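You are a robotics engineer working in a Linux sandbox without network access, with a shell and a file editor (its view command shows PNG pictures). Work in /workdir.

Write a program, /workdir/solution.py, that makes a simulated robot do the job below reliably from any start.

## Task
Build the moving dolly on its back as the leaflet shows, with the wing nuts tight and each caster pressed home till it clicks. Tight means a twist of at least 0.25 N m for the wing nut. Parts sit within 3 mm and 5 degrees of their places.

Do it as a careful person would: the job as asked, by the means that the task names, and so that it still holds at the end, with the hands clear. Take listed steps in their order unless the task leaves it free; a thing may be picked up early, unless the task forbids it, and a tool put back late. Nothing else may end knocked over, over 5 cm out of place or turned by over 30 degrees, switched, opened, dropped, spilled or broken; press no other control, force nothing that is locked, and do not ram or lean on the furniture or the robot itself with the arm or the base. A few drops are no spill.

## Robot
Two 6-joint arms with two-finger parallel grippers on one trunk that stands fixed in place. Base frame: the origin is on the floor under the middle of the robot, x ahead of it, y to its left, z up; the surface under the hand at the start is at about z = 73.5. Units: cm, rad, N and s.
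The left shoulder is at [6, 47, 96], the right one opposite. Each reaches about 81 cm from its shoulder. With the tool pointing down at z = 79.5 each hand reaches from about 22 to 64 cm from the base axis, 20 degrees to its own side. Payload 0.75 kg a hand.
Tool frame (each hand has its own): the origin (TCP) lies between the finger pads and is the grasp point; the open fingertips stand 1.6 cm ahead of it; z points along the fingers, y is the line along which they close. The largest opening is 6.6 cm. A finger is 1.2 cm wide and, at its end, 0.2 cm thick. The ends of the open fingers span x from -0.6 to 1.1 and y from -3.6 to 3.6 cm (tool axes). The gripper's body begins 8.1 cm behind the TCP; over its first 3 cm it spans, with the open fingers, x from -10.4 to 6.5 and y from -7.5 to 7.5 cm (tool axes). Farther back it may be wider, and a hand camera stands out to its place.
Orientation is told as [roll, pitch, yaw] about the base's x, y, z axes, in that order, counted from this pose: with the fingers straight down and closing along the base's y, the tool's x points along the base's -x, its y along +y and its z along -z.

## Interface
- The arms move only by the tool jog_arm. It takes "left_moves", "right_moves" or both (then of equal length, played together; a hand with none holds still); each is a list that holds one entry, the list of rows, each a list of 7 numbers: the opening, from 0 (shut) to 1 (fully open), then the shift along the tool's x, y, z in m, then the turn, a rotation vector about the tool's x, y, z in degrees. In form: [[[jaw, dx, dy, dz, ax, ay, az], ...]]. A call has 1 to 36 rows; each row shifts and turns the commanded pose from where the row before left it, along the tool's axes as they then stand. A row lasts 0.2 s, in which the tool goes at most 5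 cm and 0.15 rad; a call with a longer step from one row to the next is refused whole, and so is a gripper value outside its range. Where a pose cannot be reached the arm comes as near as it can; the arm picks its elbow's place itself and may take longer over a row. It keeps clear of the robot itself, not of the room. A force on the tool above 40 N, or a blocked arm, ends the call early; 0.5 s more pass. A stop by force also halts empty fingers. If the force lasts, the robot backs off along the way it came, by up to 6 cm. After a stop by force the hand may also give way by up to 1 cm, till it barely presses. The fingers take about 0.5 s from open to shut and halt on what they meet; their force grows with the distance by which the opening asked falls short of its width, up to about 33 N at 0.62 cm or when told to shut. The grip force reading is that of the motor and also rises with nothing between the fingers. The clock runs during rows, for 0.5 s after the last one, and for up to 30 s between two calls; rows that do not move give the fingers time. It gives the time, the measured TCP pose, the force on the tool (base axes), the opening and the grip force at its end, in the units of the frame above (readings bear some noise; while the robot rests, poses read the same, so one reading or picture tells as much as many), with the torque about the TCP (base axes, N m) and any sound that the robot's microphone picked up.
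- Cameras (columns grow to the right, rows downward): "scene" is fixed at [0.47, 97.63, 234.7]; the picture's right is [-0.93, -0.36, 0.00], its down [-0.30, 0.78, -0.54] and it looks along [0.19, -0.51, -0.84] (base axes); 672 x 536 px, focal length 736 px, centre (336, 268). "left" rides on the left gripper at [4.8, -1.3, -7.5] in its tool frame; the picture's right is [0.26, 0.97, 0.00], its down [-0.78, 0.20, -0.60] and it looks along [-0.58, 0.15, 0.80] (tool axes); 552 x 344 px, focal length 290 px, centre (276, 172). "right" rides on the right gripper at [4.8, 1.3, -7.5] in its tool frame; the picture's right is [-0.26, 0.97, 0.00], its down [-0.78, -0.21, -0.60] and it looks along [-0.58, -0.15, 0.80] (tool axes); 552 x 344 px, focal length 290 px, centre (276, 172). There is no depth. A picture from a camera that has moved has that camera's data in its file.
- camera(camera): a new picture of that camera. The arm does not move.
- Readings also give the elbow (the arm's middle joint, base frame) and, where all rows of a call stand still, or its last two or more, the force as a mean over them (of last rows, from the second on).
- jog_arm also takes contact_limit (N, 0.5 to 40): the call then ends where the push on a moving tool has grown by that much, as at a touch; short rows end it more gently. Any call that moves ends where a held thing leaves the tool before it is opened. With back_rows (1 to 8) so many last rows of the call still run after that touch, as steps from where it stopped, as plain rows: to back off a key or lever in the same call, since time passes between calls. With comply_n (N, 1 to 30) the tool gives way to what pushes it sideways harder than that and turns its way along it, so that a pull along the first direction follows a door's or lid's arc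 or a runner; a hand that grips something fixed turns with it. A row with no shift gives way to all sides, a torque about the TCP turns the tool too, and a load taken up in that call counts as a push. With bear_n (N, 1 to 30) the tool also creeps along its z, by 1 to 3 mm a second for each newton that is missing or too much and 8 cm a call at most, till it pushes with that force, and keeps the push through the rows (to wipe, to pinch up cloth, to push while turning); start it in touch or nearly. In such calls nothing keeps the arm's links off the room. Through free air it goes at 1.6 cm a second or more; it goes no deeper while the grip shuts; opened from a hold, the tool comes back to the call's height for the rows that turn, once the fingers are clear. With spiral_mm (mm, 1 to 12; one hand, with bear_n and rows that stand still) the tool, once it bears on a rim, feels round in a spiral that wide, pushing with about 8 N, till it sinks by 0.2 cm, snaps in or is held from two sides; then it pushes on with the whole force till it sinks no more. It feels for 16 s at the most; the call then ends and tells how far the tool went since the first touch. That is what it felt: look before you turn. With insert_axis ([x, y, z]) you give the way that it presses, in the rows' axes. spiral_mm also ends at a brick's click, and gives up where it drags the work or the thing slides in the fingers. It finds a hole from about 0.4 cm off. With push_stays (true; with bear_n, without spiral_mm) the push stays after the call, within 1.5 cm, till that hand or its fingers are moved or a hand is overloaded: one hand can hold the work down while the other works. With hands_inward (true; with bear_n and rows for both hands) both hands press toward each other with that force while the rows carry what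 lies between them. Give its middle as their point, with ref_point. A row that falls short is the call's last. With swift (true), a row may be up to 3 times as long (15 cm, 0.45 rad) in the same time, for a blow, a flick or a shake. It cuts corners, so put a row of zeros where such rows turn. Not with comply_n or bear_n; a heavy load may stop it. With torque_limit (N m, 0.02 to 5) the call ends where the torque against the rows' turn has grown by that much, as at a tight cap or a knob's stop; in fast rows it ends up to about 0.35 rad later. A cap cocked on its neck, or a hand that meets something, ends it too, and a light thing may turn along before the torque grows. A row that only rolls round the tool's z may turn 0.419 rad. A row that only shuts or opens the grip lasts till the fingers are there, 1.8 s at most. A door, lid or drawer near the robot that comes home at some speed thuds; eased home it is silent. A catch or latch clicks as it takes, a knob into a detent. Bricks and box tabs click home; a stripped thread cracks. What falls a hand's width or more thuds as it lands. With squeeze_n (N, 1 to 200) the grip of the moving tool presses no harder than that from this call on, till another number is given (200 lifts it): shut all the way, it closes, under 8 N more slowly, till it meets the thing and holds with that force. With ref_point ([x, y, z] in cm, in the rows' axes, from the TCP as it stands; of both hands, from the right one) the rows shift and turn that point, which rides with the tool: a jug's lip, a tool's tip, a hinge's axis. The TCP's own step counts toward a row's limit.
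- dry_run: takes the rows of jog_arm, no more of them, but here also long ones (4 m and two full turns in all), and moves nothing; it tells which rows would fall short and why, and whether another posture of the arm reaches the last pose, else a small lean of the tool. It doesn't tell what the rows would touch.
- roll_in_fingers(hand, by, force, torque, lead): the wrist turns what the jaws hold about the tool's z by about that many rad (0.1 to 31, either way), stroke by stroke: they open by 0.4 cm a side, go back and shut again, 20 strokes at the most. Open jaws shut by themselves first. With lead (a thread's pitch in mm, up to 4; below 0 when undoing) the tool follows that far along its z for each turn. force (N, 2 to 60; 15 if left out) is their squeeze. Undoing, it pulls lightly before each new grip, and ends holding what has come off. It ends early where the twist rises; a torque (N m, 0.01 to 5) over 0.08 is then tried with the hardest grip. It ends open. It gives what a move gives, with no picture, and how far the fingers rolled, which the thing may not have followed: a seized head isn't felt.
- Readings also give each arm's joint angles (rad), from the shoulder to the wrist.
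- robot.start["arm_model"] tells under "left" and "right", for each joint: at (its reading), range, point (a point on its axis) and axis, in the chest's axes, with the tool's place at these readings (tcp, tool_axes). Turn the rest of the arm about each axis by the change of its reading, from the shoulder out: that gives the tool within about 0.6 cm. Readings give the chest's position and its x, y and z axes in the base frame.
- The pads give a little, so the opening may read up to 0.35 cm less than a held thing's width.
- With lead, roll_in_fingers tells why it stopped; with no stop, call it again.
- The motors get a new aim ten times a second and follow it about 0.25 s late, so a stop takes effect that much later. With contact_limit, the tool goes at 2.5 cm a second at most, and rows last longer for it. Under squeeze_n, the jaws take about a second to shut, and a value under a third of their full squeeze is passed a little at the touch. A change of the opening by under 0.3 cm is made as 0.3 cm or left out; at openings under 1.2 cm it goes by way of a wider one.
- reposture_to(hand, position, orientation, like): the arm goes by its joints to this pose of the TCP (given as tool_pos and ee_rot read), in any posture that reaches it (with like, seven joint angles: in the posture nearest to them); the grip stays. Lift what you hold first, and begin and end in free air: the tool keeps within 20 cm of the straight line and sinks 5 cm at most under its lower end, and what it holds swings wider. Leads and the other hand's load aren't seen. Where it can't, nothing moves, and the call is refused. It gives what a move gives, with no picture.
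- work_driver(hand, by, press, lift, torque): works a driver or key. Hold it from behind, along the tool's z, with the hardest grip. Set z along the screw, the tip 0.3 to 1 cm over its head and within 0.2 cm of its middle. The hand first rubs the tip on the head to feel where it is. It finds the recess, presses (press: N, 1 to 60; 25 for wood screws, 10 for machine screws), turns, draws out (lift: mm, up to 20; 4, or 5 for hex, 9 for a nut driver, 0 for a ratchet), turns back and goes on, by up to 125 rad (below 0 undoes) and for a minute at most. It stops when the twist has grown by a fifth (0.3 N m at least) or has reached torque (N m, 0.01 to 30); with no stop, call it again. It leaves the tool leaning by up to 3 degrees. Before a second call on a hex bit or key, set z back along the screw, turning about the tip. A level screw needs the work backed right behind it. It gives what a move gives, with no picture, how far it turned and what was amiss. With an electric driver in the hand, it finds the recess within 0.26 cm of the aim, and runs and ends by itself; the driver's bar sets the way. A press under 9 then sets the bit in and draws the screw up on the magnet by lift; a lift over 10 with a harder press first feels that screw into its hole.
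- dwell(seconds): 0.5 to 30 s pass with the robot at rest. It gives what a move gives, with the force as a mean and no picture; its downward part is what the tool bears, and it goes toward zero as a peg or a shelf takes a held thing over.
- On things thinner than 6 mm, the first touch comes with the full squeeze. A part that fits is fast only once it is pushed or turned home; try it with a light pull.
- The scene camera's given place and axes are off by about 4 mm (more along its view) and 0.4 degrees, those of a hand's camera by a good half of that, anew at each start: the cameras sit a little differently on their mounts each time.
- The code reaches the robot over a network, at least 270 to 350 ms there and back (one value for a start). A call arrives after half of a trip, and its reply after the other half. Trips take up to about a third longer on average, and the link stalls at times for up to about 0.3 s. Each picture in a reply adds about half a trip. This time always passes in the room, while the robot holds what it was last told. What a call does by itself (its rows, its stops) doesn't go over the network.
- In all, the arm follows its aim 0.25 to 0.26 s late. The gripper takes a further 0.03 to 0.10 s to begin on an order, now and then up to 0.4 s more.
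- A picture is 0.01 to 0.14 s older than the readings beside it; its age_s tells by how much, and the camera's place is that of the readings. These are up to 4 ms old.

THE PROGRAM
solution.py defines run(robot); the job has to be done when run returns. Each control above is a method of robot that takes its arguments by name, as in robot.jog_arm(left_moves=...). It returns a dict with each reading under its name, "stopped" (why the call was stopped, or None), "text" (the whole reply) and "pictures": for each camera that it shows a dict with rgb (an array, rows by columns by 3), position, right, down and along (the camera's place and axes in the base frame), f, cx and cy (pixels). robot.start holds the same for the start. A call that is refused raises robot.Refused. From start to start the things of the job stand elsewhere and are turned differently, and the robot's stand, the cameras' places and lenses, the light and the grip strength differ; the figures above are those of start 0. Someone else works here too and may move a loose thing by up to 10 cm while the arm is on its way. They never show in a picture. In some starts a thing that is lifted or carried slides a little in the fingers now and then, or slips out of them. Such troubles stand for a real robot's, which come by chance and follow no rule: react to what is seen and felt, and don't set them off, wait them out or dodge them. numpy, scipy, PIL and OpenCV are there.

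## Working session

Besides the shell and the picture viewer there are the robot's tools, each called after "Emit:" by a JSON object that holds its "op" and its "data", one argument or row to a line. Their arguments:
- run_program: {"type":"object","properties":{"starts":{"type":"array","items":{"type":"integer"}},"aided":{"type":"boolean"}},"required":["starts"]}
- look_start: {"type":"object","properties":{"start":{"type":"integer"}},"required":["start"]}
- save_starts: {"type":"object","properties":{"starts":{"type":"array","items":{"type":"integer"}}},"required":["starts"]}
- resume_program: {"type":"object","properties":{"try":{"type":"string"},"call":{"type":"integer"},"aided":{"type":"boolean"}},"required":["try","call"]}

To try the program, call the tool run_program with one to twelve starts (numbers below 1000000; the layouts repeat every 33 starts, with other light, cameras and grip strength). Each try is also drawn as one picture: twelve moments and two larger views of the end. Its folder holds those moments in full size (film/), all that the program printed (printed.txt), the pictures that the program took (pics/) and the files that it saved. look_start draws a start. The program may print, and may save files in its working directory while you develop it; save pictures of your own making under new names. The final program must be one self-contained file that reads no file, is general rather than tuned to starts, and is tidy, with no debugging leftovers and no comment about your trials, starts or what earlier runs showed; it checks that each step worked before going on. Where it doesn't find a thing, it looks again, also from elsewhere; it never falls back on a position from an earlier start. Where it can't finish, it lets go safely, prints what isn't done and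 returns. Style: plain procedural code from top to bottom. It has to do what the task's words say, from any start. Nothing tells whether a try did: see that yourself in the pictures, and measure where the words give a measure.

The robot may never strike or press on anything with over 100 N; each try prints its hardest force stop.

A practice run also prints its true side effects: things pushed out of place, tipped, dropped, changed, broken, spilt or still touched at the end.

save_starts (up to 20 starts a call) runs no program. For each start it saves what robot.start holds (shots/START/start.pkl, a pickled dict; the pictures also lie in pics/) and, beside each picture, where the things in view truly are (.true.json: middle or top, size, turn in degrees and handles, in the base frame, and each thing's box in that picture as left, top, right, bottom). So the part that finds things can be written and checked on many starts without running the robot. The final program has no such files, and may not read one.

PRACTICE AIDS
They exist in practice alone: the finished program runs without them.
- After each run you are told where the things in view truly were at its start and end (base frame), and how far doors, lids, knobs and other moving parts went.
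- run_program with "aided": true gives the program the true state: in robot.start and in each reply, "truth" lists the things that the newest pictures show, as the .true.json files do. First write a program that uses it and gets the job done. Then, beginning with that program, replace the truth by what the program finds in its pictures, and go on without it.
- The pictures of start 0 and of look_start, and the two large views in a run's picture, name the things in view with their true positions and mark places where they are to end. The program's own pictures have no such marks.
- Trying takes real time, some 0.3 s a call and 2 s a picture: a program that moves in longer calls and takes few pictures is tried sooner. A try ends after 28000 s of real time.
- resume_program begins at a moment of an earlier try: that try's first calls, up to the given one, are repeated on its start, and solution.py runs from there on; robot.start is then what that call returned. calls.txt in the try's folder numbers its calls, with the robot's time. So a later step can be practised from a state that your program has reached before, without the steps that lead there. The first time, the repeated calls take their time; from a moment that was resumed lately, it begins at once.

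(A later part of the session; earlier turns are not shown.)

View /workdir/v/scenes0.png

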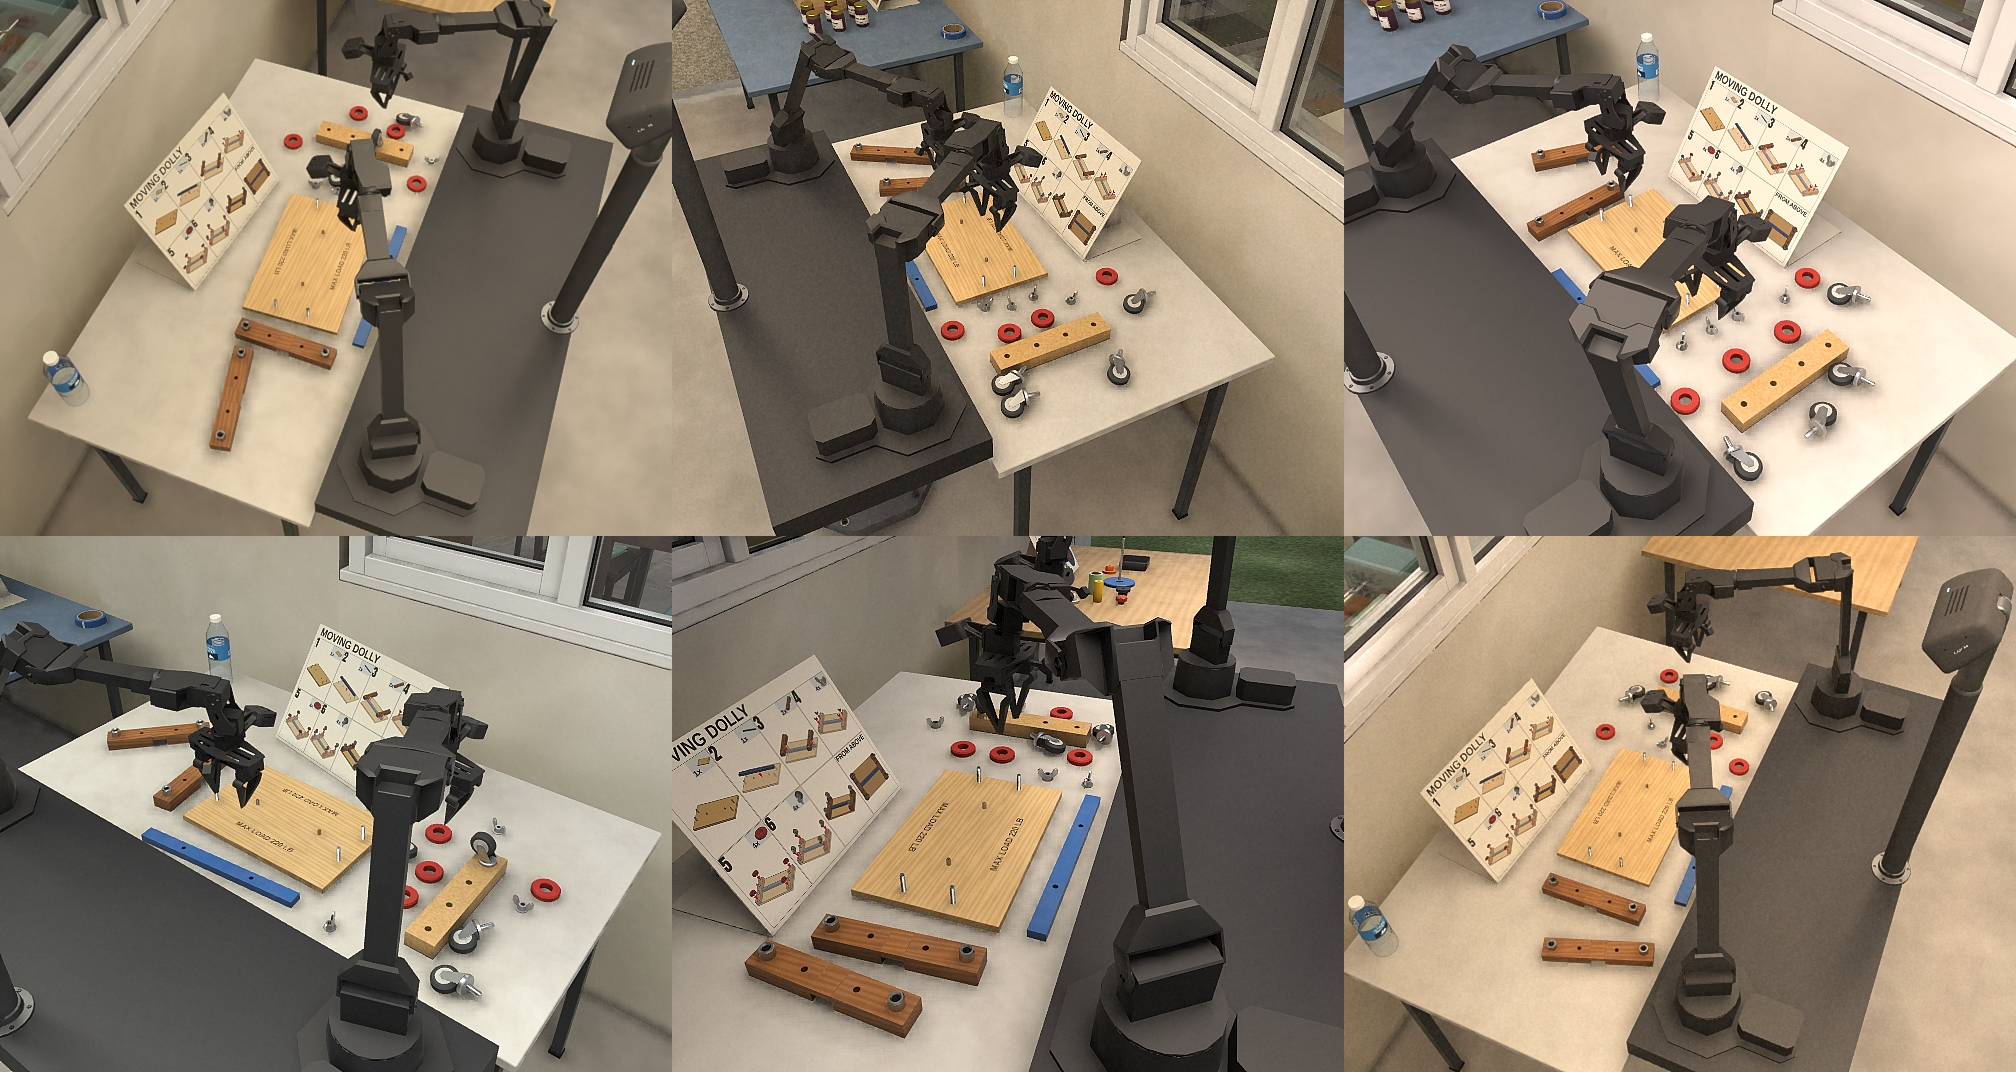

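View /workdir/v/scenes6.png

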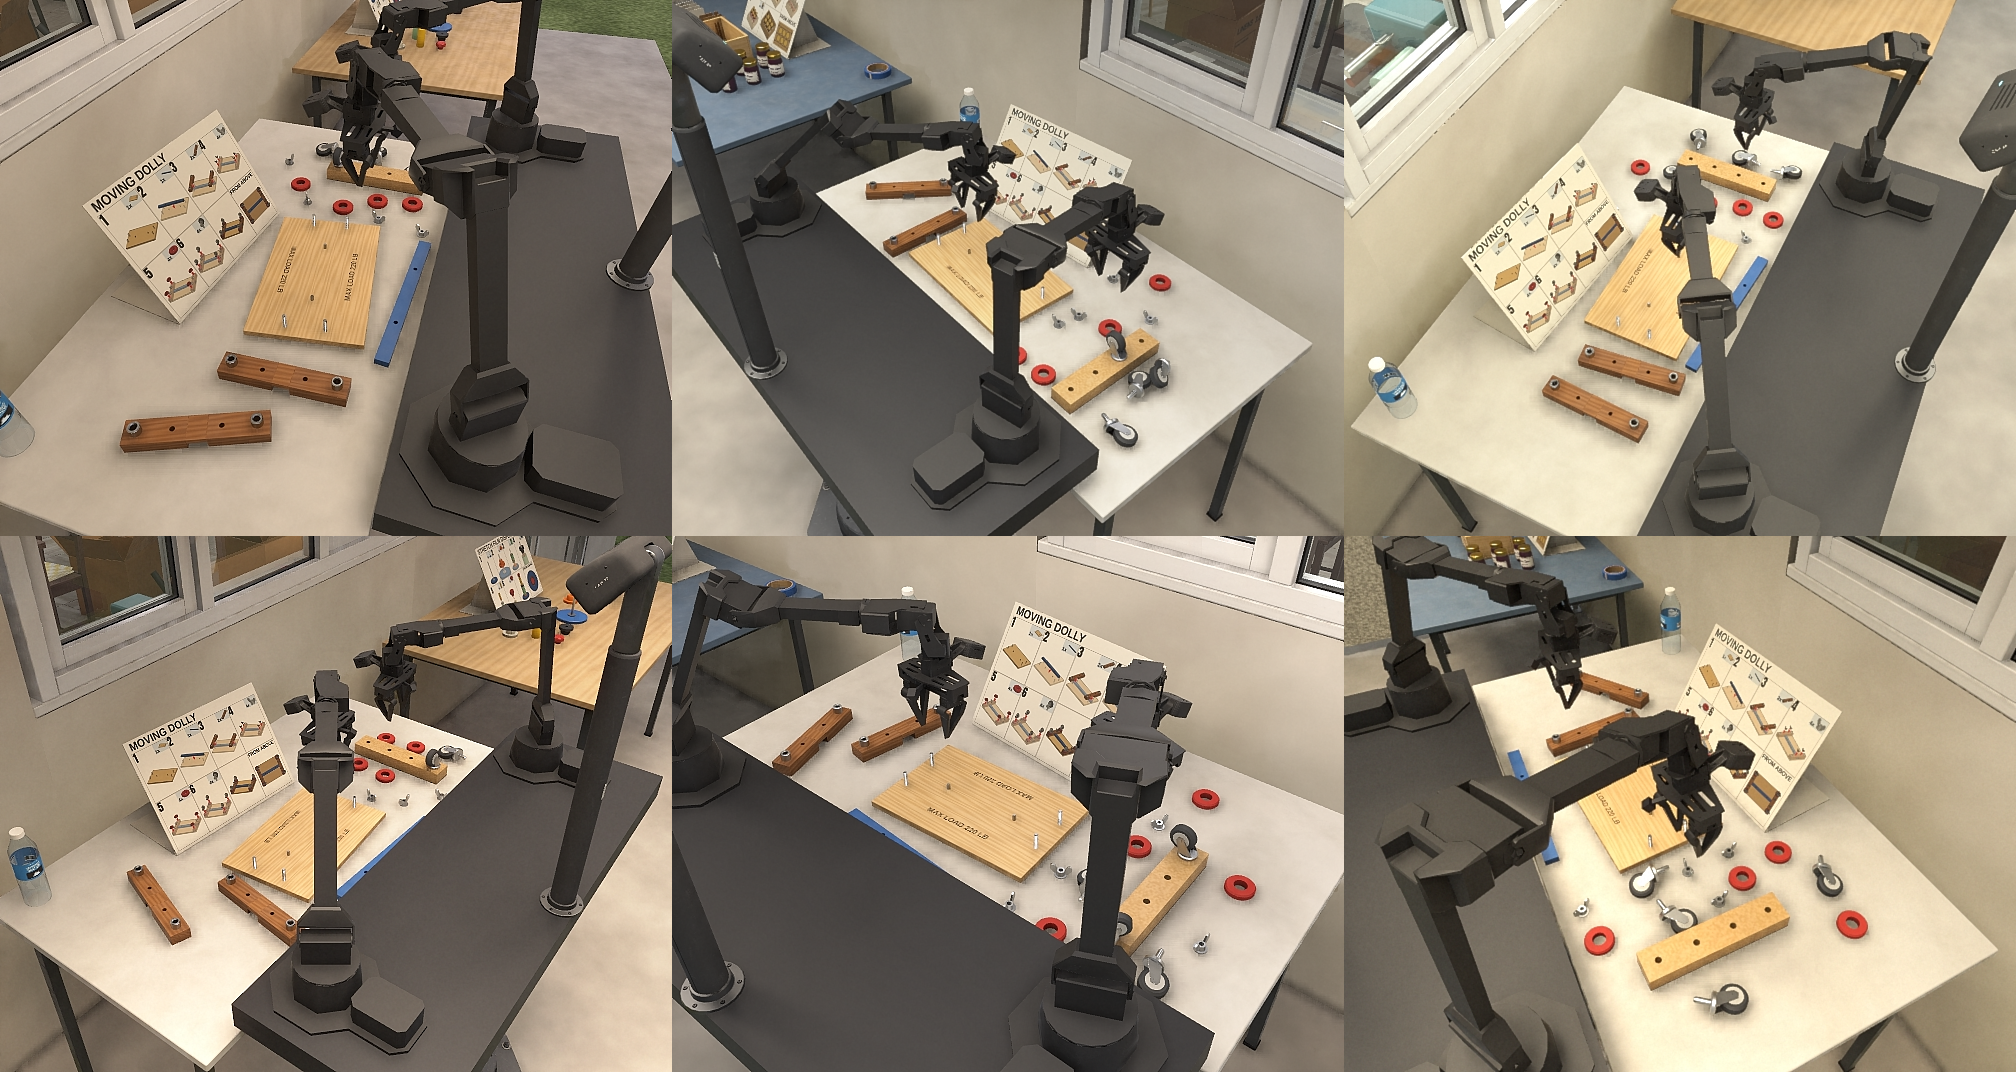

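View /workdir/v/scenes18.png

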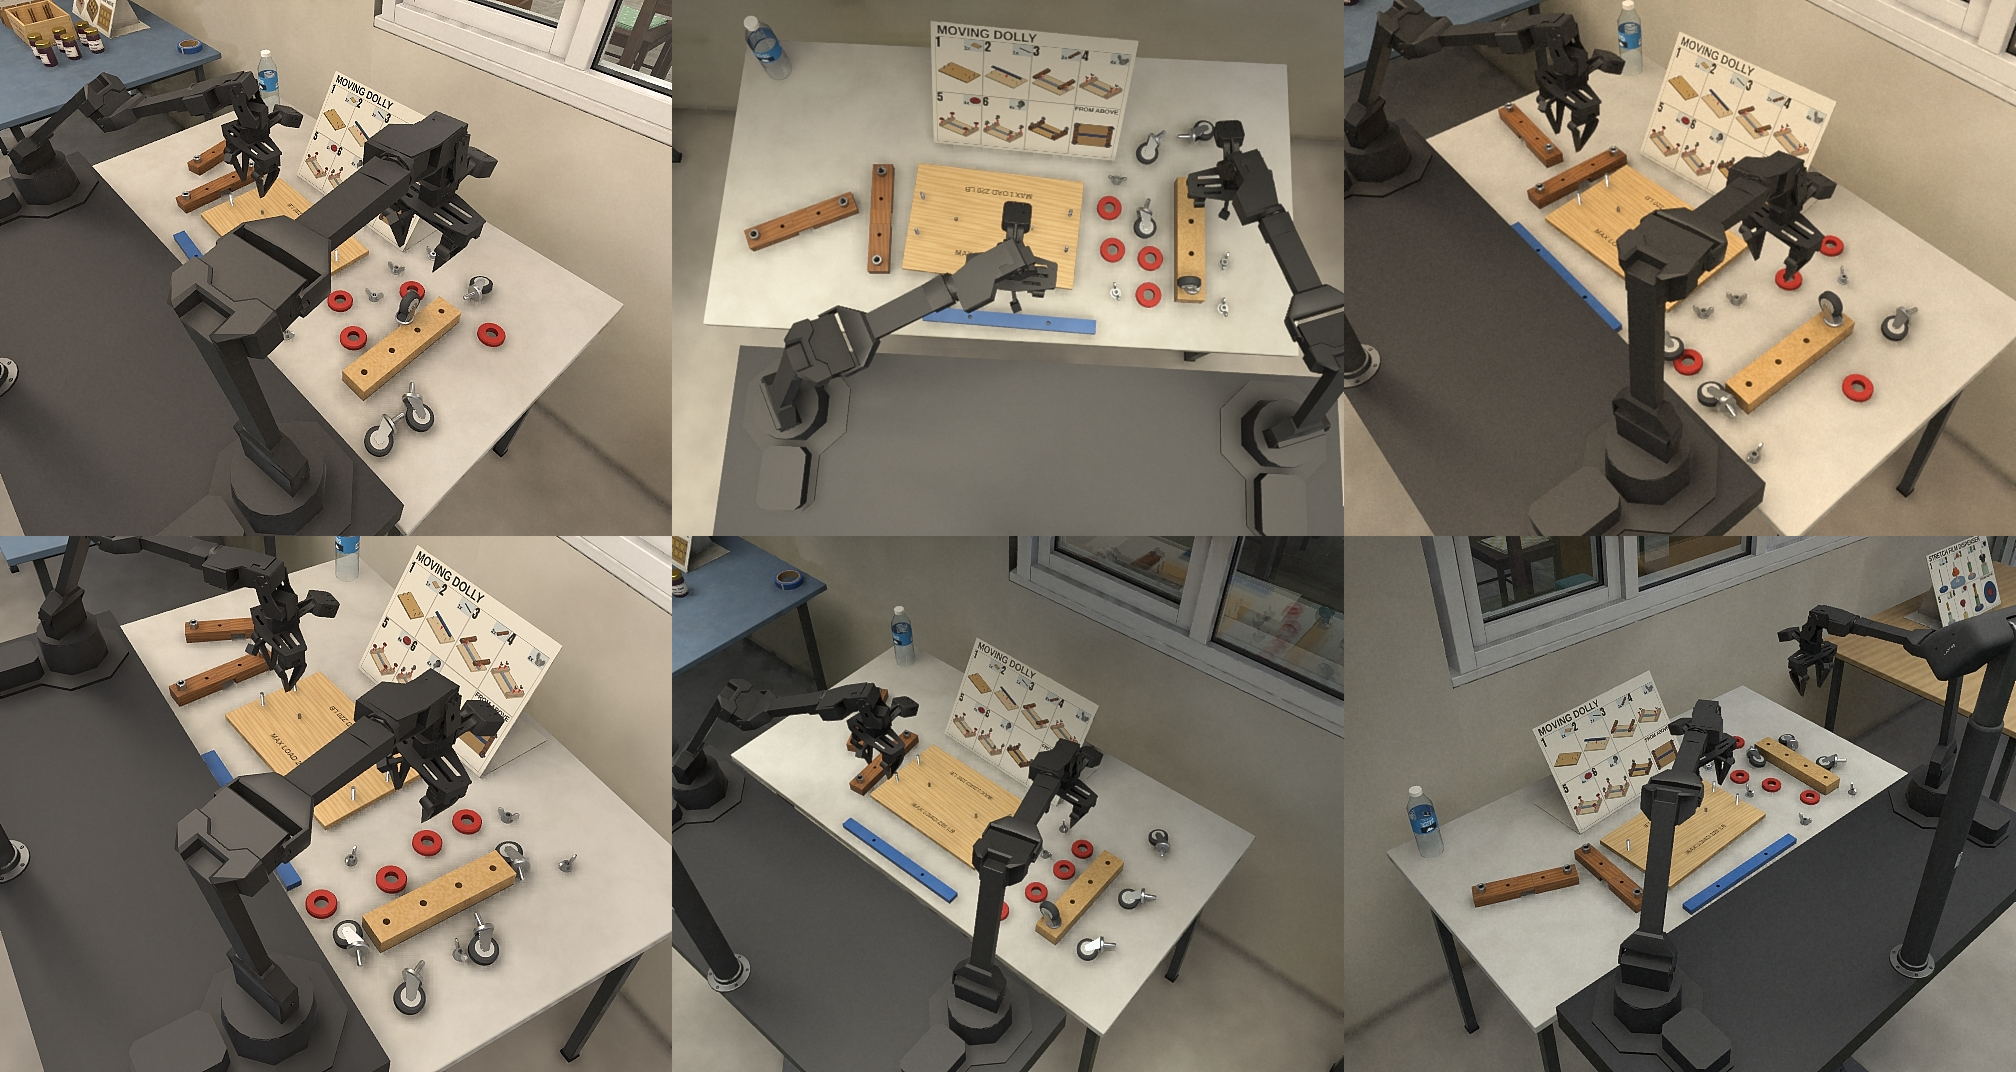

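```bash
cd /workdir && cat > truth.py <<'E'
import json,pickle
def things(s):
    T={}
    for c in ['scene','left','right']:
        for t in json.load(open(f'/workdir/shots/{s}/pics/000_{c}.true.json'))['things']:
            T[(t['name'],tuple(t['centre']))]=t
    return [T[k] for k in sorted(T)]
E
python3 - <<'E'
import sys; sys.path.insert(0,'/workdir')
from truth import *
import matplotlib
E
python3 - <<'E'
import sys; sys.path.insert(0,'/workdir')
from truth import *
import numpy as np, cv2
W=np.full((6*230,6*330,3),255,np.uint8)
col={'dolly deck':(90,180,220),'dolly spine':(200,100,0),'dolly rail':(30,80,160),'bumper ring':(0,0,255),'stem caster':(0,0,0),'wing nut':(0,160,0),'caster stand':(0,200,200)}
for s in range(33):
    im=np.full((230,330,3),245,np.uint8)
    P=lambda x,y:(int(165-y*2.4),int(230-(x-5)*2.6))
    for t in things(s):
        c=np.array(t['centre'][:2]); a=np.radians(t['yaw']); R=np.array([[np.cos(a),-np.sin(a)],[np.sin(a),np.cos(a)]])
        sx,sy=t['size'][:2]
        if t['name']=='stem caster' and t['tilt']>45: sx,sy=5.8,5.8
        pts=[P(*(c+R@np.array([i*sx/2,j*sy/2]))) for i,j in [(1,1),(1,-1),(-1,-1),(-1,1)]]
        cv2.polylines(im,[np.array(pts)],True,col.get(t['name'],(255,0,255)),1)
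    cv2.putText(im,str(s),(5,20),0,0.6,(0,0,0))
    cv2.rectangle(im,(0,0),(329,229),(0,0,0))
    W[(s//6)*230:(s//6+1)*230,(s%6)*330:(s%6+1)*330]=im
cv2.imwrite('/workdir/v/layouts.png',W)
import collections
R=collections.defaultdict(list)
for s in range(33):
    for t in things(s): R[t['name']].append(t['centre']+[t['yaw'],t['tilt']]+t['size'])
for k,v in R.items():
    v=np.array(v); print(k,len(v),v.min(0),v.max(0))
print(collections.Counter(int(x[4]) for x in R['stem caster']))
print(collections.Counter(int(x[4]) for x in R['wing nut']))
E
```

```text
bumper ring 132 [  21.   -55.1   74.2 -178.     0.     5.6    5.3    1.4] [ 73.8 -10.1  74.2 180.    0.    5.6   5.3   1.4]
caster stand 8 [ 37.5 -48.   75.2 -90.    0.    6.   28.    3.4] [ 47.5 -33.1  75.2 -90.    0.    6.   28.    3.4]
dolly deck 33 [ 36.1  -6.   76.1 -98.    0.   38.   25.    5.3] [ 49.6  15.4  76.1 -81.    0.   38.   25.    5.3]
dolly rail 66 [  31.2   22.6   75.7 -168.     0.     4.6   25.     4.4] [ 57.6  59.   75.7 149.    0.    4.6  25.    4.4]
dolly spine 32 [  18.4   -9.6   74.3 -100.     0.    37.6    3.     1.6] [ 29.7  18.5  74.3 -83.    0.   37.6   3.    1.6]
stem caster 132 [  23.9  -59.2   75.1 -176.     0.     5.8    3.7    8.9] [ 73.3 -11.5  78.6 180.  102.    5.8   3.7   8.9]
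wing nut 125 [  19.7  -55.1   74.7 -175.     0.     4.2    2.4    2.5] [ 73.7 -11.9  74.7 180.    0.    4.2   2.4   2.5]
Counter({94: 86, 0: 20, 98: 19, 102: 1, 70: 1, 5: 1, 17: 1, 4: 1, 86: 1, 19: 1})
Counter({0: 125})Traceback (most recent call last):
  File "<stdin>", line 3, in <module>
ModuleNotFoundError: No module named 'matplotlib'
```

View /workdir/v/layouts.png

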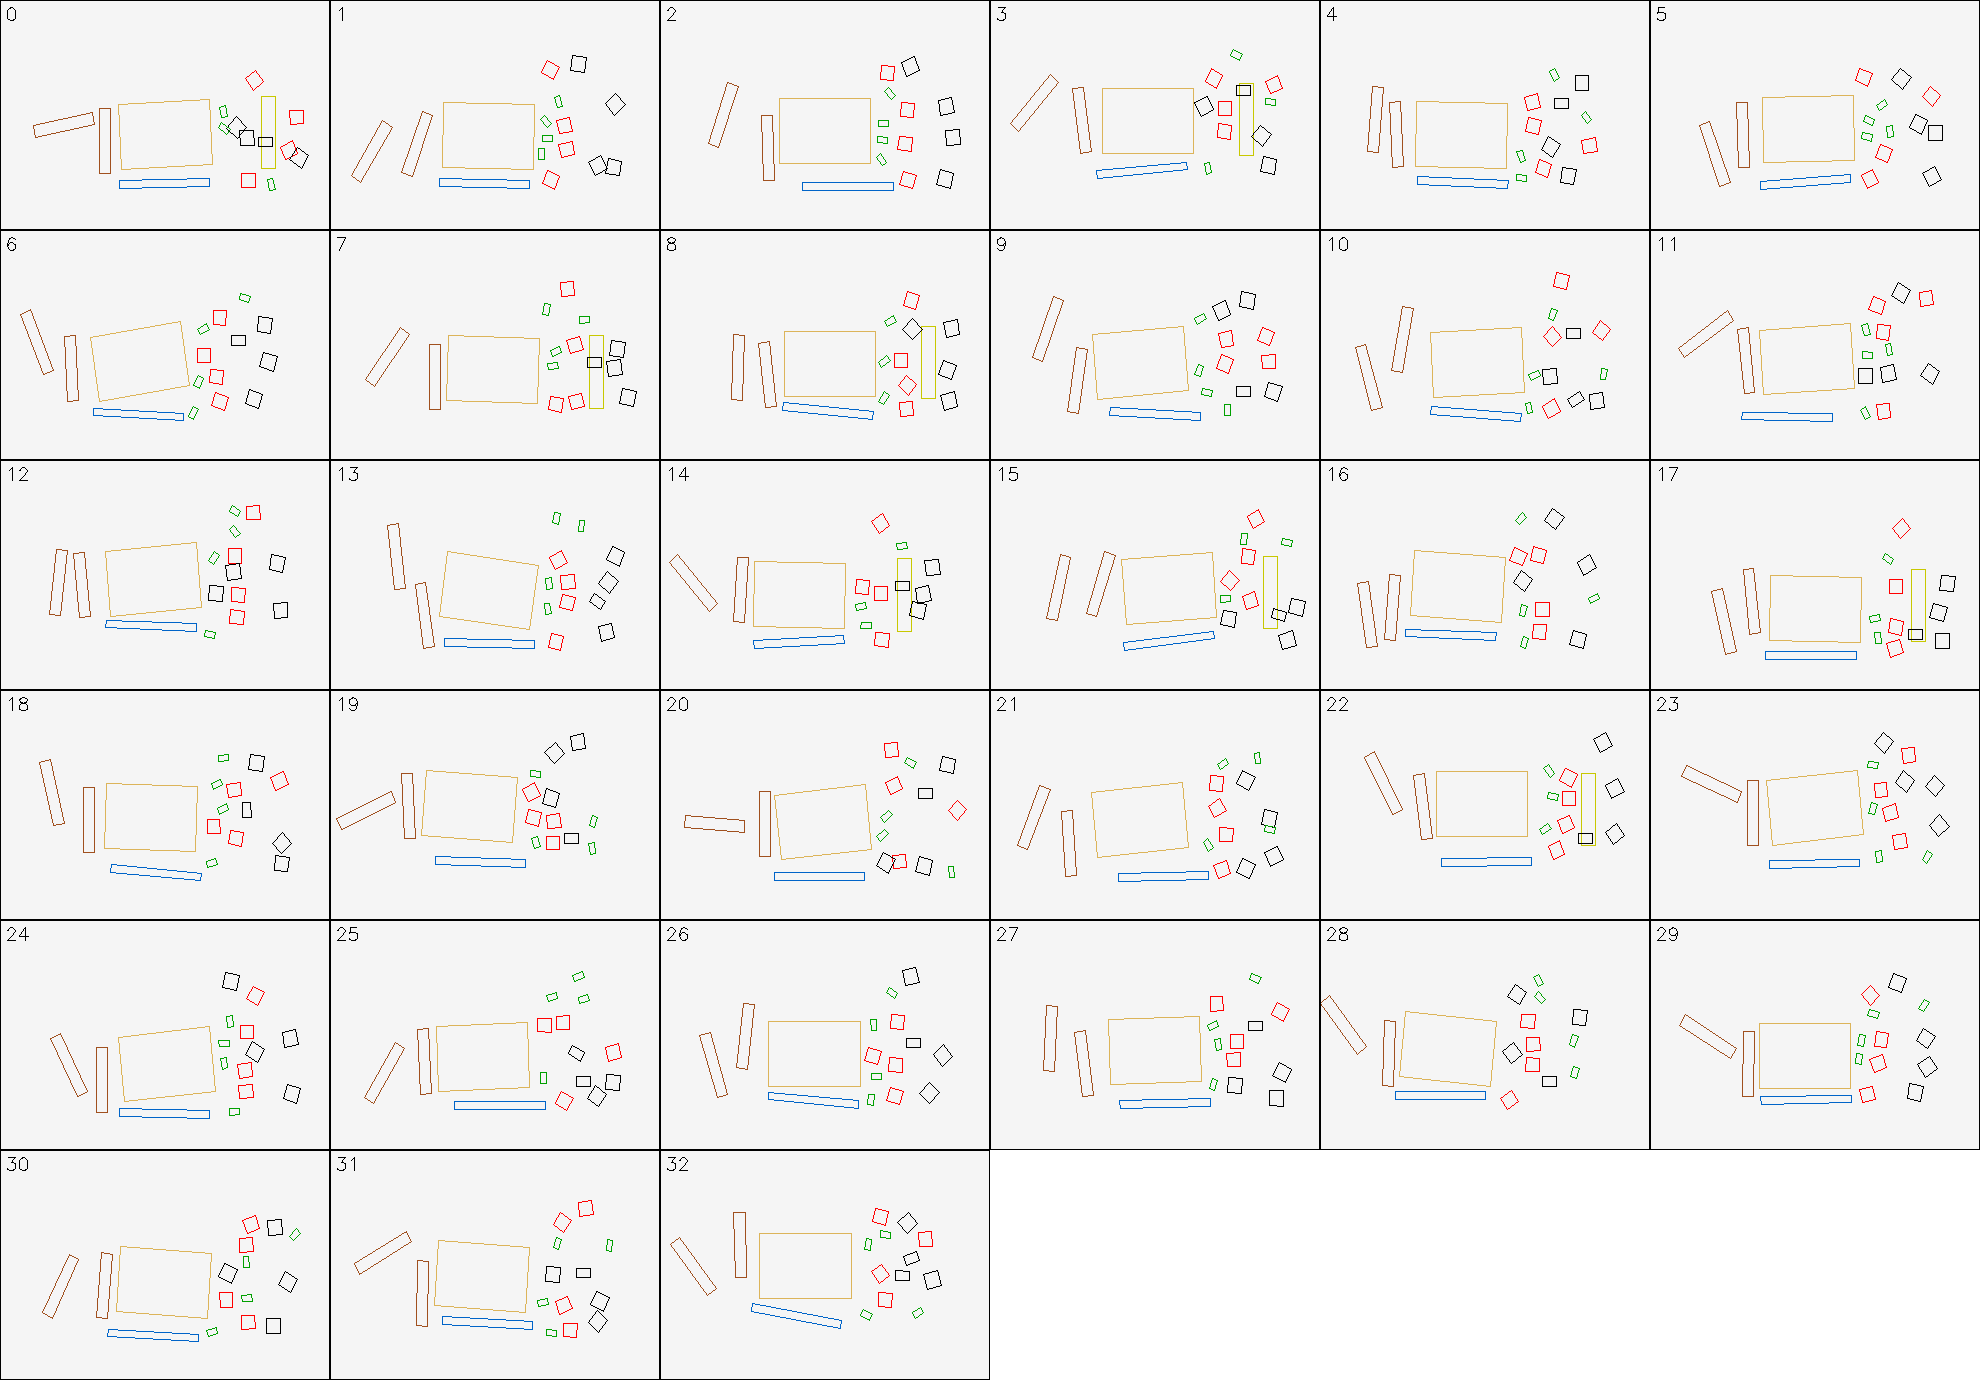

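```bash
cd /workdir && cat > solution.py <<'E'
import numpy as np, pickle
from scipy.spatial.transform import Rotation as Rot
R0=np.diag([-1.,1,-1])
def rpy(r,p,y): return Rot.from_euler('xyz',[r,p,y],degrees=True).as_matrix()@R0
def pose(r,h): return np.array(r[h+'_tool_pos']), Rot.from_euler('xyz',r[h+'_ee_rot']).as_matrix()@R0
def run(robot):
    log=[]
    cmd={h:pose(robot.start,h) for h in ('left','right')}
    def go(h,p,R,jaw=1.0):
        p=np.array(p,float); p0,Ra=cmd[h]
        w=Rot.from_matrix(Ra.T@R).as_rotvec()
        n=int(max(np.linalg.norm(p-p0)/3.0,np.linalg.norm(w)/0.12,1))+1
        rows=[];Rc=Ra
        for i in range(n):
            rows.append([jaw]+list(Rc.T@(p-p0)/n/100)+list(np.degrees(w/n)))
            Rc=Rc@Rot.from_rotvec(w/n).as_matrix()
        r=robot.jog_arm(**{h+'_moves':[rows]})
        cmd[h]=(p,R)
        pm,Rm=pose(r,h)
        print(h,'cmd',p,'err',np.round(pm-p,2),np.round(np.degrees(Rot.from_matrix(Rm@R.T).as_rotvec()),2),r['stopped'],list(r.get('pictures',{})),r['time'])
        log.append(r)
        return r
    def snap(h):
        r=robot.camera(camera=h); log.append(r); return r
    r=go('left',[40,8,100],rpy(0,-25,0)); print(r['text'])
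    r=snap('left'); print(r['text']); print(r.keys())
    go('left',[52,14,100],rpy(0,-20,-15)); snap('left')
    go('left',[52,2,100],rpy(0,-20,-15)); snap('left')
    go('left',[52,-6,100],rpy(0,-20,-15)); snap('left')
    go('left',[52,-6,92],rpy(0,-25,-15)); snap('left')
    go('left',[52,2,92],rpy(0,-25,-15)); snap('left')
    go('left',[52,14,92],rpy(0,-25,-15)); snap('left')
    go('left',[34,14,95],rpy(0,0,-15)); snap('left')
    go('left',[34,30,88],rpy(0,0,-15)); snap('left')
    go('left',[34,30,88],rpy(0,0,-15),0.0); snap('left')
    go('left',[34,30,88],rpy(0,0,-15),0.5); snap('left')
    go('right',[36,-36,90],rpy(0,0,15)); snap('right')
    go('right',[42,-28,85],rpy(0,0,15)); snap('right')
    go('right',[30,-56,85],rpy(0,0,15)); snap('right')
    print(robot.dry_run(right_moves=[[[1,-0.5,0,0,0,0,0]]]))
    pickle.dump(log,open('log.pkl','wb'))
E
```

```text
(no output)
```

Emit:
{"op": "run_program", "data": {
  "starts": [0],
  "aided": true
}}

```text
start 0: the program ran to its end; ended at 35 s after 29 calls; force stops 0; side effects: none; picture: runs/003_start0/film.png
truly, at the start (base frame, cm): dolly deck middle [41.8, -0.2, 76.1], turned -87.0 degrees; dolly spine middle [22.9, 0.3, 74.3], turned -89.0 degrees; dolly rail middle [39.1, 25.0, 75.7], turned -90.0 degrees; dolly rail middle [45.4, 42.1, 75.7], turned -168.0 degrees; bumper ring middle [24.1, -34.7, 74.2], turned -90.0 degrees; bumper ring middle [35.7, -51.7, 74.2], turned 115.0 degrees; bumper ring middle [48.4, -54.8, 74.2], turned 92.0 degrees; bumper ring middle [62.6, -37.2, 74.2], turned -143.0 degrees; stem caster middle [40.3, -34.2, 75.1], turned 1.0 degrees; wing nut middle [22.5, -44.3, 74.7], turned -167.0 degrees; stem caster middle [38.8, -42.0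, 78.6], turned 90.0 degrees; wing nut middle [44.0, -24.7, 74.7], turned 53.0 degrees; stem caster middle [32.8, -55.9, 75.4], turned 57.0 degrees; wing nut middle [50.5, -24.4, 74.7], turned -166.0 degrees; stem caster middle [44.4, -29.8, 75.2], turned 138.0 degrees; caster stand middle [42.5, -43.0, 75.2], turned -90.0 degrees
truly, at the end (base frame, cm): dolly deck middle [41.8, -0.2, 76.1], turned -87.0 degrees; dolly spine middle [22.9, 0.3, 74.3], turned -89.0 degrees; dolly rail middle [39.1, 25.0, 75.7], turned -90.0 degrees; dolly rail middle [45.4, 42.1, 75.7], turned -168.0 degrees; bumper ring middle [24.1, -34.7, 74.2], turned -90.0 degrees; bumper ring middle [35.7, -51.7, 74.2], turned 115.0 degrees; bumper ring middle [48.4, -54.8, 74.2], turned 92.0 degrees; bumper ring middle [62.6, -37.2, 74.2], turned -143.0 degrees; wing nut middle [30.9, -29.2, 74.7], turned 99.0 degrees; stem caster middle [40.3, -34.2, 75.1], turned 1.0 degrees; wing nut middle [22.5, -44.3, 74.7], turned -167.0 degrees; stem caster middle [38.7, -42.0, 78.6], turned 94.0 degrees; wing nut middle [44.0, -24.7, 74.7], turned 53.0 degrees; stem caster middle [32.8, -55.9, 75.4], turned 57.0 degrees; wing nut middle [50.5, -24.4, 74.7], turned -166.0 degrees; stem caster middle [44.4, -29.8, 75.2], turned 138.0 degrees
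55  0.01] None [] 29.9
right cmd [ 30. -56.  85.] err [ 0.2   0.2  -0.15] [0.57 0.51 0.12] None [] 33.6
{'stopped': None, 'text': 'right hand would fall short: row 1 (row 1: joint 2 at its end (1 is at the shoulder); short by 12.9 cm and 0.0 rad; no clear posture reaches the last pose from here)', 'right hand would fall short': 'row 1 (row 1: joint 2 at its end (1 is at the shoulder); short by 12.9 cm and 0.0 rad; no clear posture reaches the last pose from here)', 'truth': [{'name': 'dolly deck', 'centre': [41.8, -0.2, 76.1], 'size': [38.0, 25.0, 5.3], 'yaw': -87.0, 'tilt': 0, 'foot_top_z': [73.5, 78.8]}, {'name': 'dolly spine', 'centre': [22.9, 0.3, 74.3], 'size': [37.6, 3.0, 1.6], 'yaw': -89.0, 'tilt': 0, 'foot_top_z': [73.5, 75.1]}, {'name': 'dolly rail', 'centre': [39.1, 25.0, 75.7], 'size': [4.6, 25.0, 4.4], 'yaw': -90.0, 'tilt': 0, 'foot_top_z': [73.5, 77.9]}, {'name': 'dolly rail', 'centre': [45.4, 42.1, 75.7], 'size': [4.6, 25.0, 4.4], 'yaw': -168.0, 'tilt': 0, 'foot_top_z': [73.5, 77.9]}, {'name': 'bumper ring', 'centre': [24.1, -34.7, 74.2], 'size': [5.6, 5.3, 1.4], 'yaw': -90.0, 'tilt': 0, 'foot_top_z': [73.5, 74.9]}, {'name': 'bumper ring', 'centre': [35.7, -51.7, 74.2], 'size': [5.6, 5.3, 1.4], 'yaw': 115.0, 'tilt': 0, 'foot_top_z': [73.5, 74.9]}, {'name': 'bumper ring', 'centre': [48.4, -54.8, 74.2], 'size': [5.6, 5.3, 1.4], 'yaw': 92.0, 'tilt': 0, 'foot_top_z': [73.5, 74.9]}, {'name': 'bumper ring', 'centre': [62.6, -37.2, 74.2], 'size': [5.6, 5.3, 1.4], 'yaw': -143.0, 'tilt': 0, 'foot_top_z': [73.5, 74.9]}, {'name': 'wing nut', 'centre': [22.5, -44.3, 74.7], 'size': [4.2, 2.4, 2.5], 'yaw': -167.0, 'tilt': 0, 'foot_top_z': [73.5, 76.0]}, {'name': 'stem caster', 'centre': [38.7, -42.0, 78.6], 'size': [5.8, 3.7, 8.9], 'yaw': 94.0, 'tilt': 0, 'foot_top_z': [74.1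, 83.0]}, {'name': 'wing nut', 'centre': [44.0, -24.7, 74.7], 'size': [4.2, 2.4, 2.5], 'yaw': 53.0, 'tilt': 0, 'foot_top_z': [73.5, 76.0]}, {'name': 'stem caster', 'centre': [32.8, -55.9, 75.4], 'size': [5.8, 3.7, 8.9], 'yaw': 57.0, 'tilt': 102, 'foot_top_z': [72.1, 78.6]}, {'name': 'wing nut', 'centre': [50.5, -24.4, 74.7], 'size': [4.2, 2.4, 2.5], 'yaw': -166.0, 'tilt': 0, 'foot_top_z': [73.5, 76.0]}, {'name': 'stem caster', 'centre': [44.4, -29.8, 75.2], 'size': [5.8, 3.7, 8.9], 'yaw': 138.0, 'tilt': 98, 'foot_top_z': [72.7, 77.7]}, {'name': 'caster stand', 'centre': [42.5, -43.0, 75.2], 'size': [6.0, 28.0, 3.4], 'yaw': -90.0, 'tilt': 0, 'foot_top_z': [73.5, 76.9]}], 'pictures': {}}
```

```bash
cd /workdir && ls runs/003_start0 runs/003_start0/pics && cut -c1-300 runs/003_start0/printed.txt | head -80; cat runs/003_start0/calls.txt | head -8 | cut -c1-300
cat > mont.py <<'E'
import sys,glob
from PIL import Image, ImageDraw
def mont(files,out,cols=3,scale=1.0,crop=None):
    ims=[Image.open(f).convert('RGB') for f in files]
    if crop: ims=[i.crop(crop) for i in ims]
    ims=[i.resize((int(i.width*scale),int(i.height*scale)),Image.LANCZOS) for i in ims]
    w=max(i.width for i in ims);h=max(i.height for i in ims)
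    W=Image.new('RGB',(w*cols,h*((len(ims)+cols-1)//cols)))
    for k,i in enumerate(ims):
        ImageDraw.Draw(i).text((3,3),files[k].split('/')[-1],fill=(255,255,0))
        W.paste(i,((k%cols)*w,(k//cols)*h))
    W.save(out)
if __name__=='__main__':
    mont(sys.argv[4:],sys.argv[1],int(sys.argv[2]),float(sys.argv[3]))
E
python3 mont.py v/m.png 3 1.2 $(ls runs/003_start0/pics/*.png | grep -v 000_ | head -6)
```

```text
runs/003_start0:
calls.txt
film
film.png
log.pkl
pics
printed.txt
solution.py

runs/003_start0/pics:
000_left.json
000_left.png
000_right.json
000_right.png
000_scene.json
000_scene.png
002_left.json
002_left.png
004_left.json
004_left.png
007_left.json
007_left.png
009_left.json
009_left.png
011_left.json
011_left.png
014_left.json
014_left.png
016_left.json
016_left.png
019_left.json
019_left.png
021_left.json
021_left.png
024_left.json
024_left.png
026_left.json
026_left.png
028_right.json
028_right.png
031_right.json
031_right.png
034_right.json
034_right.png
left cmd [ 40.   8. 100.] err [ 0.05 -0.12 -0.85] [0.73 1.22 0.04] None [] 1.7
time: 1.7
left_tool_pos: [40.05, 7.88, 99.15]
left_ee_rot: [0.014, -0.415, -0.005]
left_force: [5.9, -9.3, 1.3]
left_wrist_torque: [0.07, 0.15, 0.04]
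left_width: 6.6
left_grasp_force: 0.0
left_joint angles: [0.986, 0.408, 0.0, 1.286, -0.372, 1.239, 1.07]
left_elbow: [15.6, 32.48, 121.19]
right_tool_pos: [34.1, -32.03, 107.23]
right_ee_rot: [-0.007, 0.012, 0.002]
right_force: [-0.3, -0.8, -0.4]
right_wrist_torque: [0.04, 0.03, 0.0]
right_width: 6.6
right_grasp_force: 0.1
right_joint angles: [0.49, -0.127, 0.0, 1.674, 0.0, 1.609, 0.487]
right_elbow: [7.92, -46.01, 126.52]
left joints allow a turn about the tool's z of: [4.014, -1.92]
chest position: [0.0, 0.01, 96.0]
chest axes: [[1.0, 0.0, 0.0], [0.0, 1.0, 0.0], [0.0, 0.0, 1.0]]
taken
dict_keys(['stopped', 'text', 'taken', 'truth', 'pictures'])
left cmd [ 52.  14. 100.] err [0.29 0.25 0.14] [-0.17  0.4   0.29] None [] 4.2
left cmd [ 52.   2. 100.] err [0.21 3.68 0.49] [-0.7   0.31  0.06] None [] 6.5
left cmd [ 52.  -6. 100.] err [ 0.22 11.71 -0.76] [0.46 1.3  0.14] None [] 8.2
left cmd [52. -6. 92.] err [-0.06 11.87 -1.12] [0.64 1.57 0.03] None [] 10.5
left cmd [52.  2. 92.] err [-0.09 11.75 -1.23] [0.33 1.24 0.27] None [] 12.5
left cmd [52. 14. 92.] err [-0.32 11.86 -0.95] [-0.14  1.3   0.18] None [] 15.1
left cmd [34. 14. 95.] err [ 0.   11.72 -0.32] [-0.33  0.32  0.1 ] None [] 18.0
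left cmd [34. 30. 88.] err [-0.25 11.36 -0.26] [-0.83  0.46 -0.01] None [] 20.7
left cmd [34. 30. 88.] err [-0.27 11.36 -0.35] [-0.86  0.35 -0.01] None [] 23.1
left cmd [34. 30. 88.] err [-0.29 11.37 -0.36] [-0.86  0.35 -0.01] None [] 25.1
right cmd [ 36. -36.  90.] err [-0.01  0.48  0.28] [-0.04 -0.31 -0.1 ] None [] 27.7
right cmd [ 42. -28.  85.] err [-0.39 -0.22  0.16] [-0.38  0.55  0.01] None [] 29.9
right cmd [ 30. -56.  85.] err [ 0.2   0.2  -0.15] [0.57 0.51 0.12] None [] 33.6
{'stopped': None, 'text': 'right hand would fall short: row 1 (row 1: joint 2 at its end (1 is at the shoulder); short by 12.9 cm and 0.0 rad; no clear posture reaches the last pose from here)', 'right hand would fall short': 'row 1 (row 1: joint 2 at its end (1 is at the shoulder); short by 12.9 cm
1 1.7 s jog_arm
2 2.0 s camera
3 4.2 s jog_arm
4 4.6 s camera
5 6.5 s jog_arm
6 6.9 s camera
7 8.2 s jog_arm
8 8.6 s camera
```

View /workdir/v/m.png

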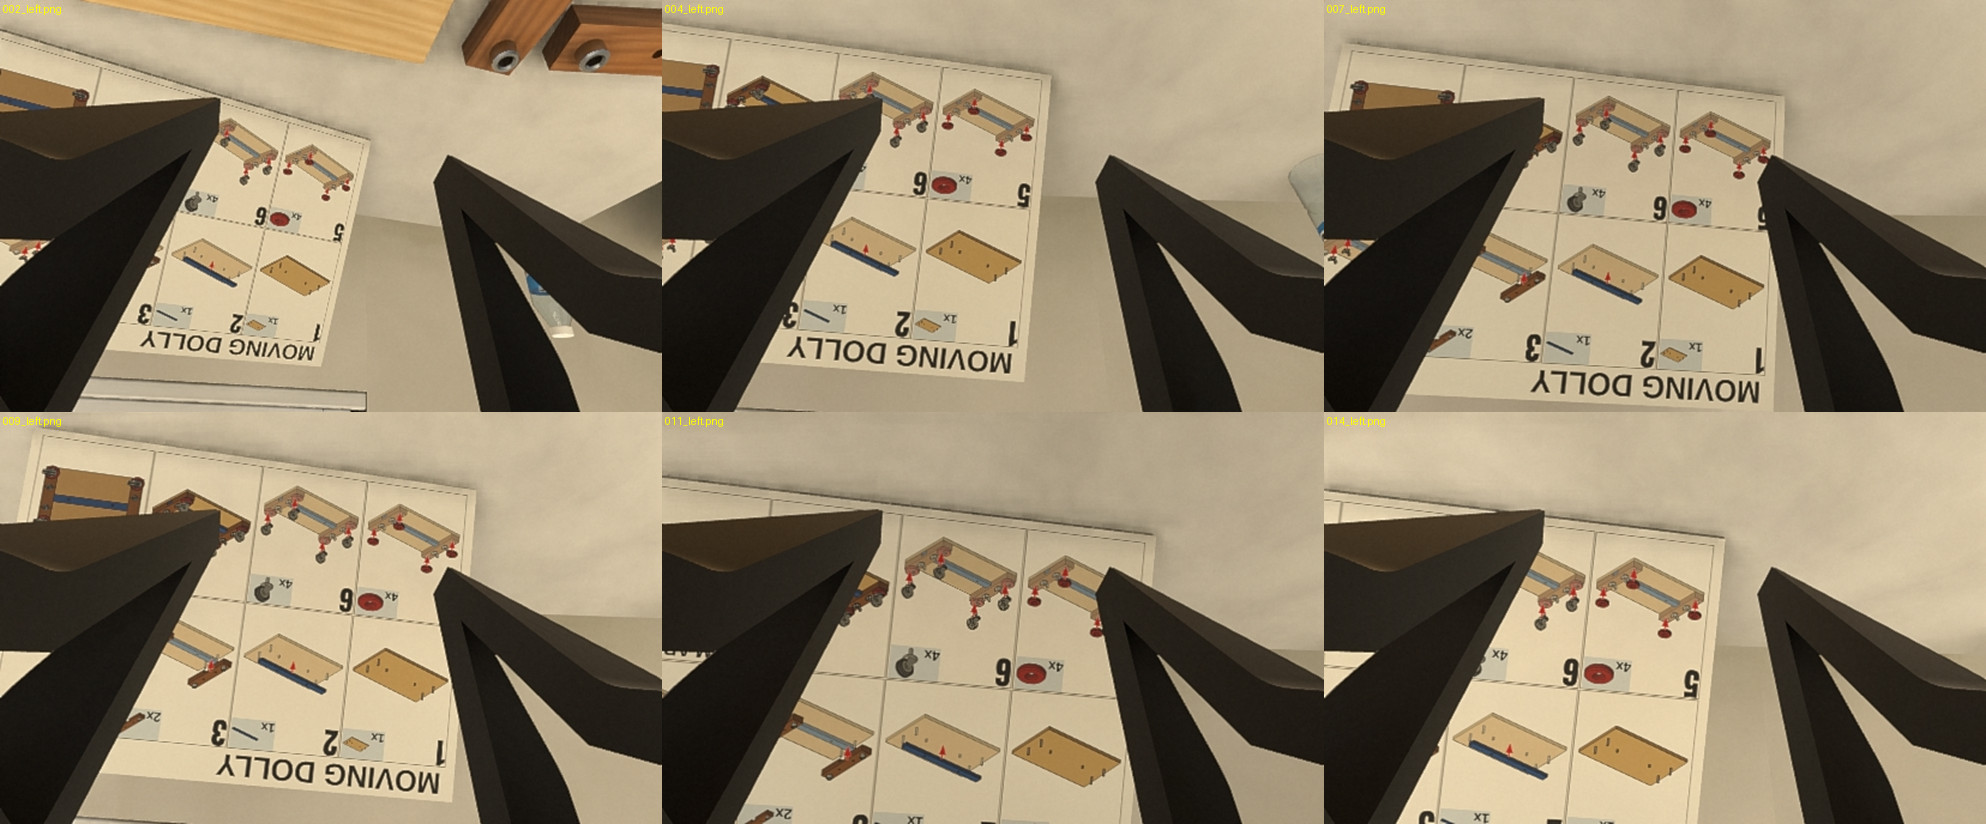

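```bash
cd /workdir && python3 mont.py v/m.png 3 1.2 runs/003_start0/pics/0{19,21,24}_left.png runs/003_start0/pics/0{28,31,34}_right.png; python3 -c "
from PIL import Image
a=Image.open('runs/003_start0/pics/009_left.png').rotate(180).resize((1656,1032),Image.LANCZOS).crop((400,0,1656,1032)); a.save('v/l.png')"; ls runs/003_start0/film
```

```text
00_0s.png
01_6s.png
02_6s.png
03_13s.png
04_18s.png
05_18s.png
06_23s.png
07_23s.png
08_28s.png
09_34s.png
10_34s.png
11_35s.png
```

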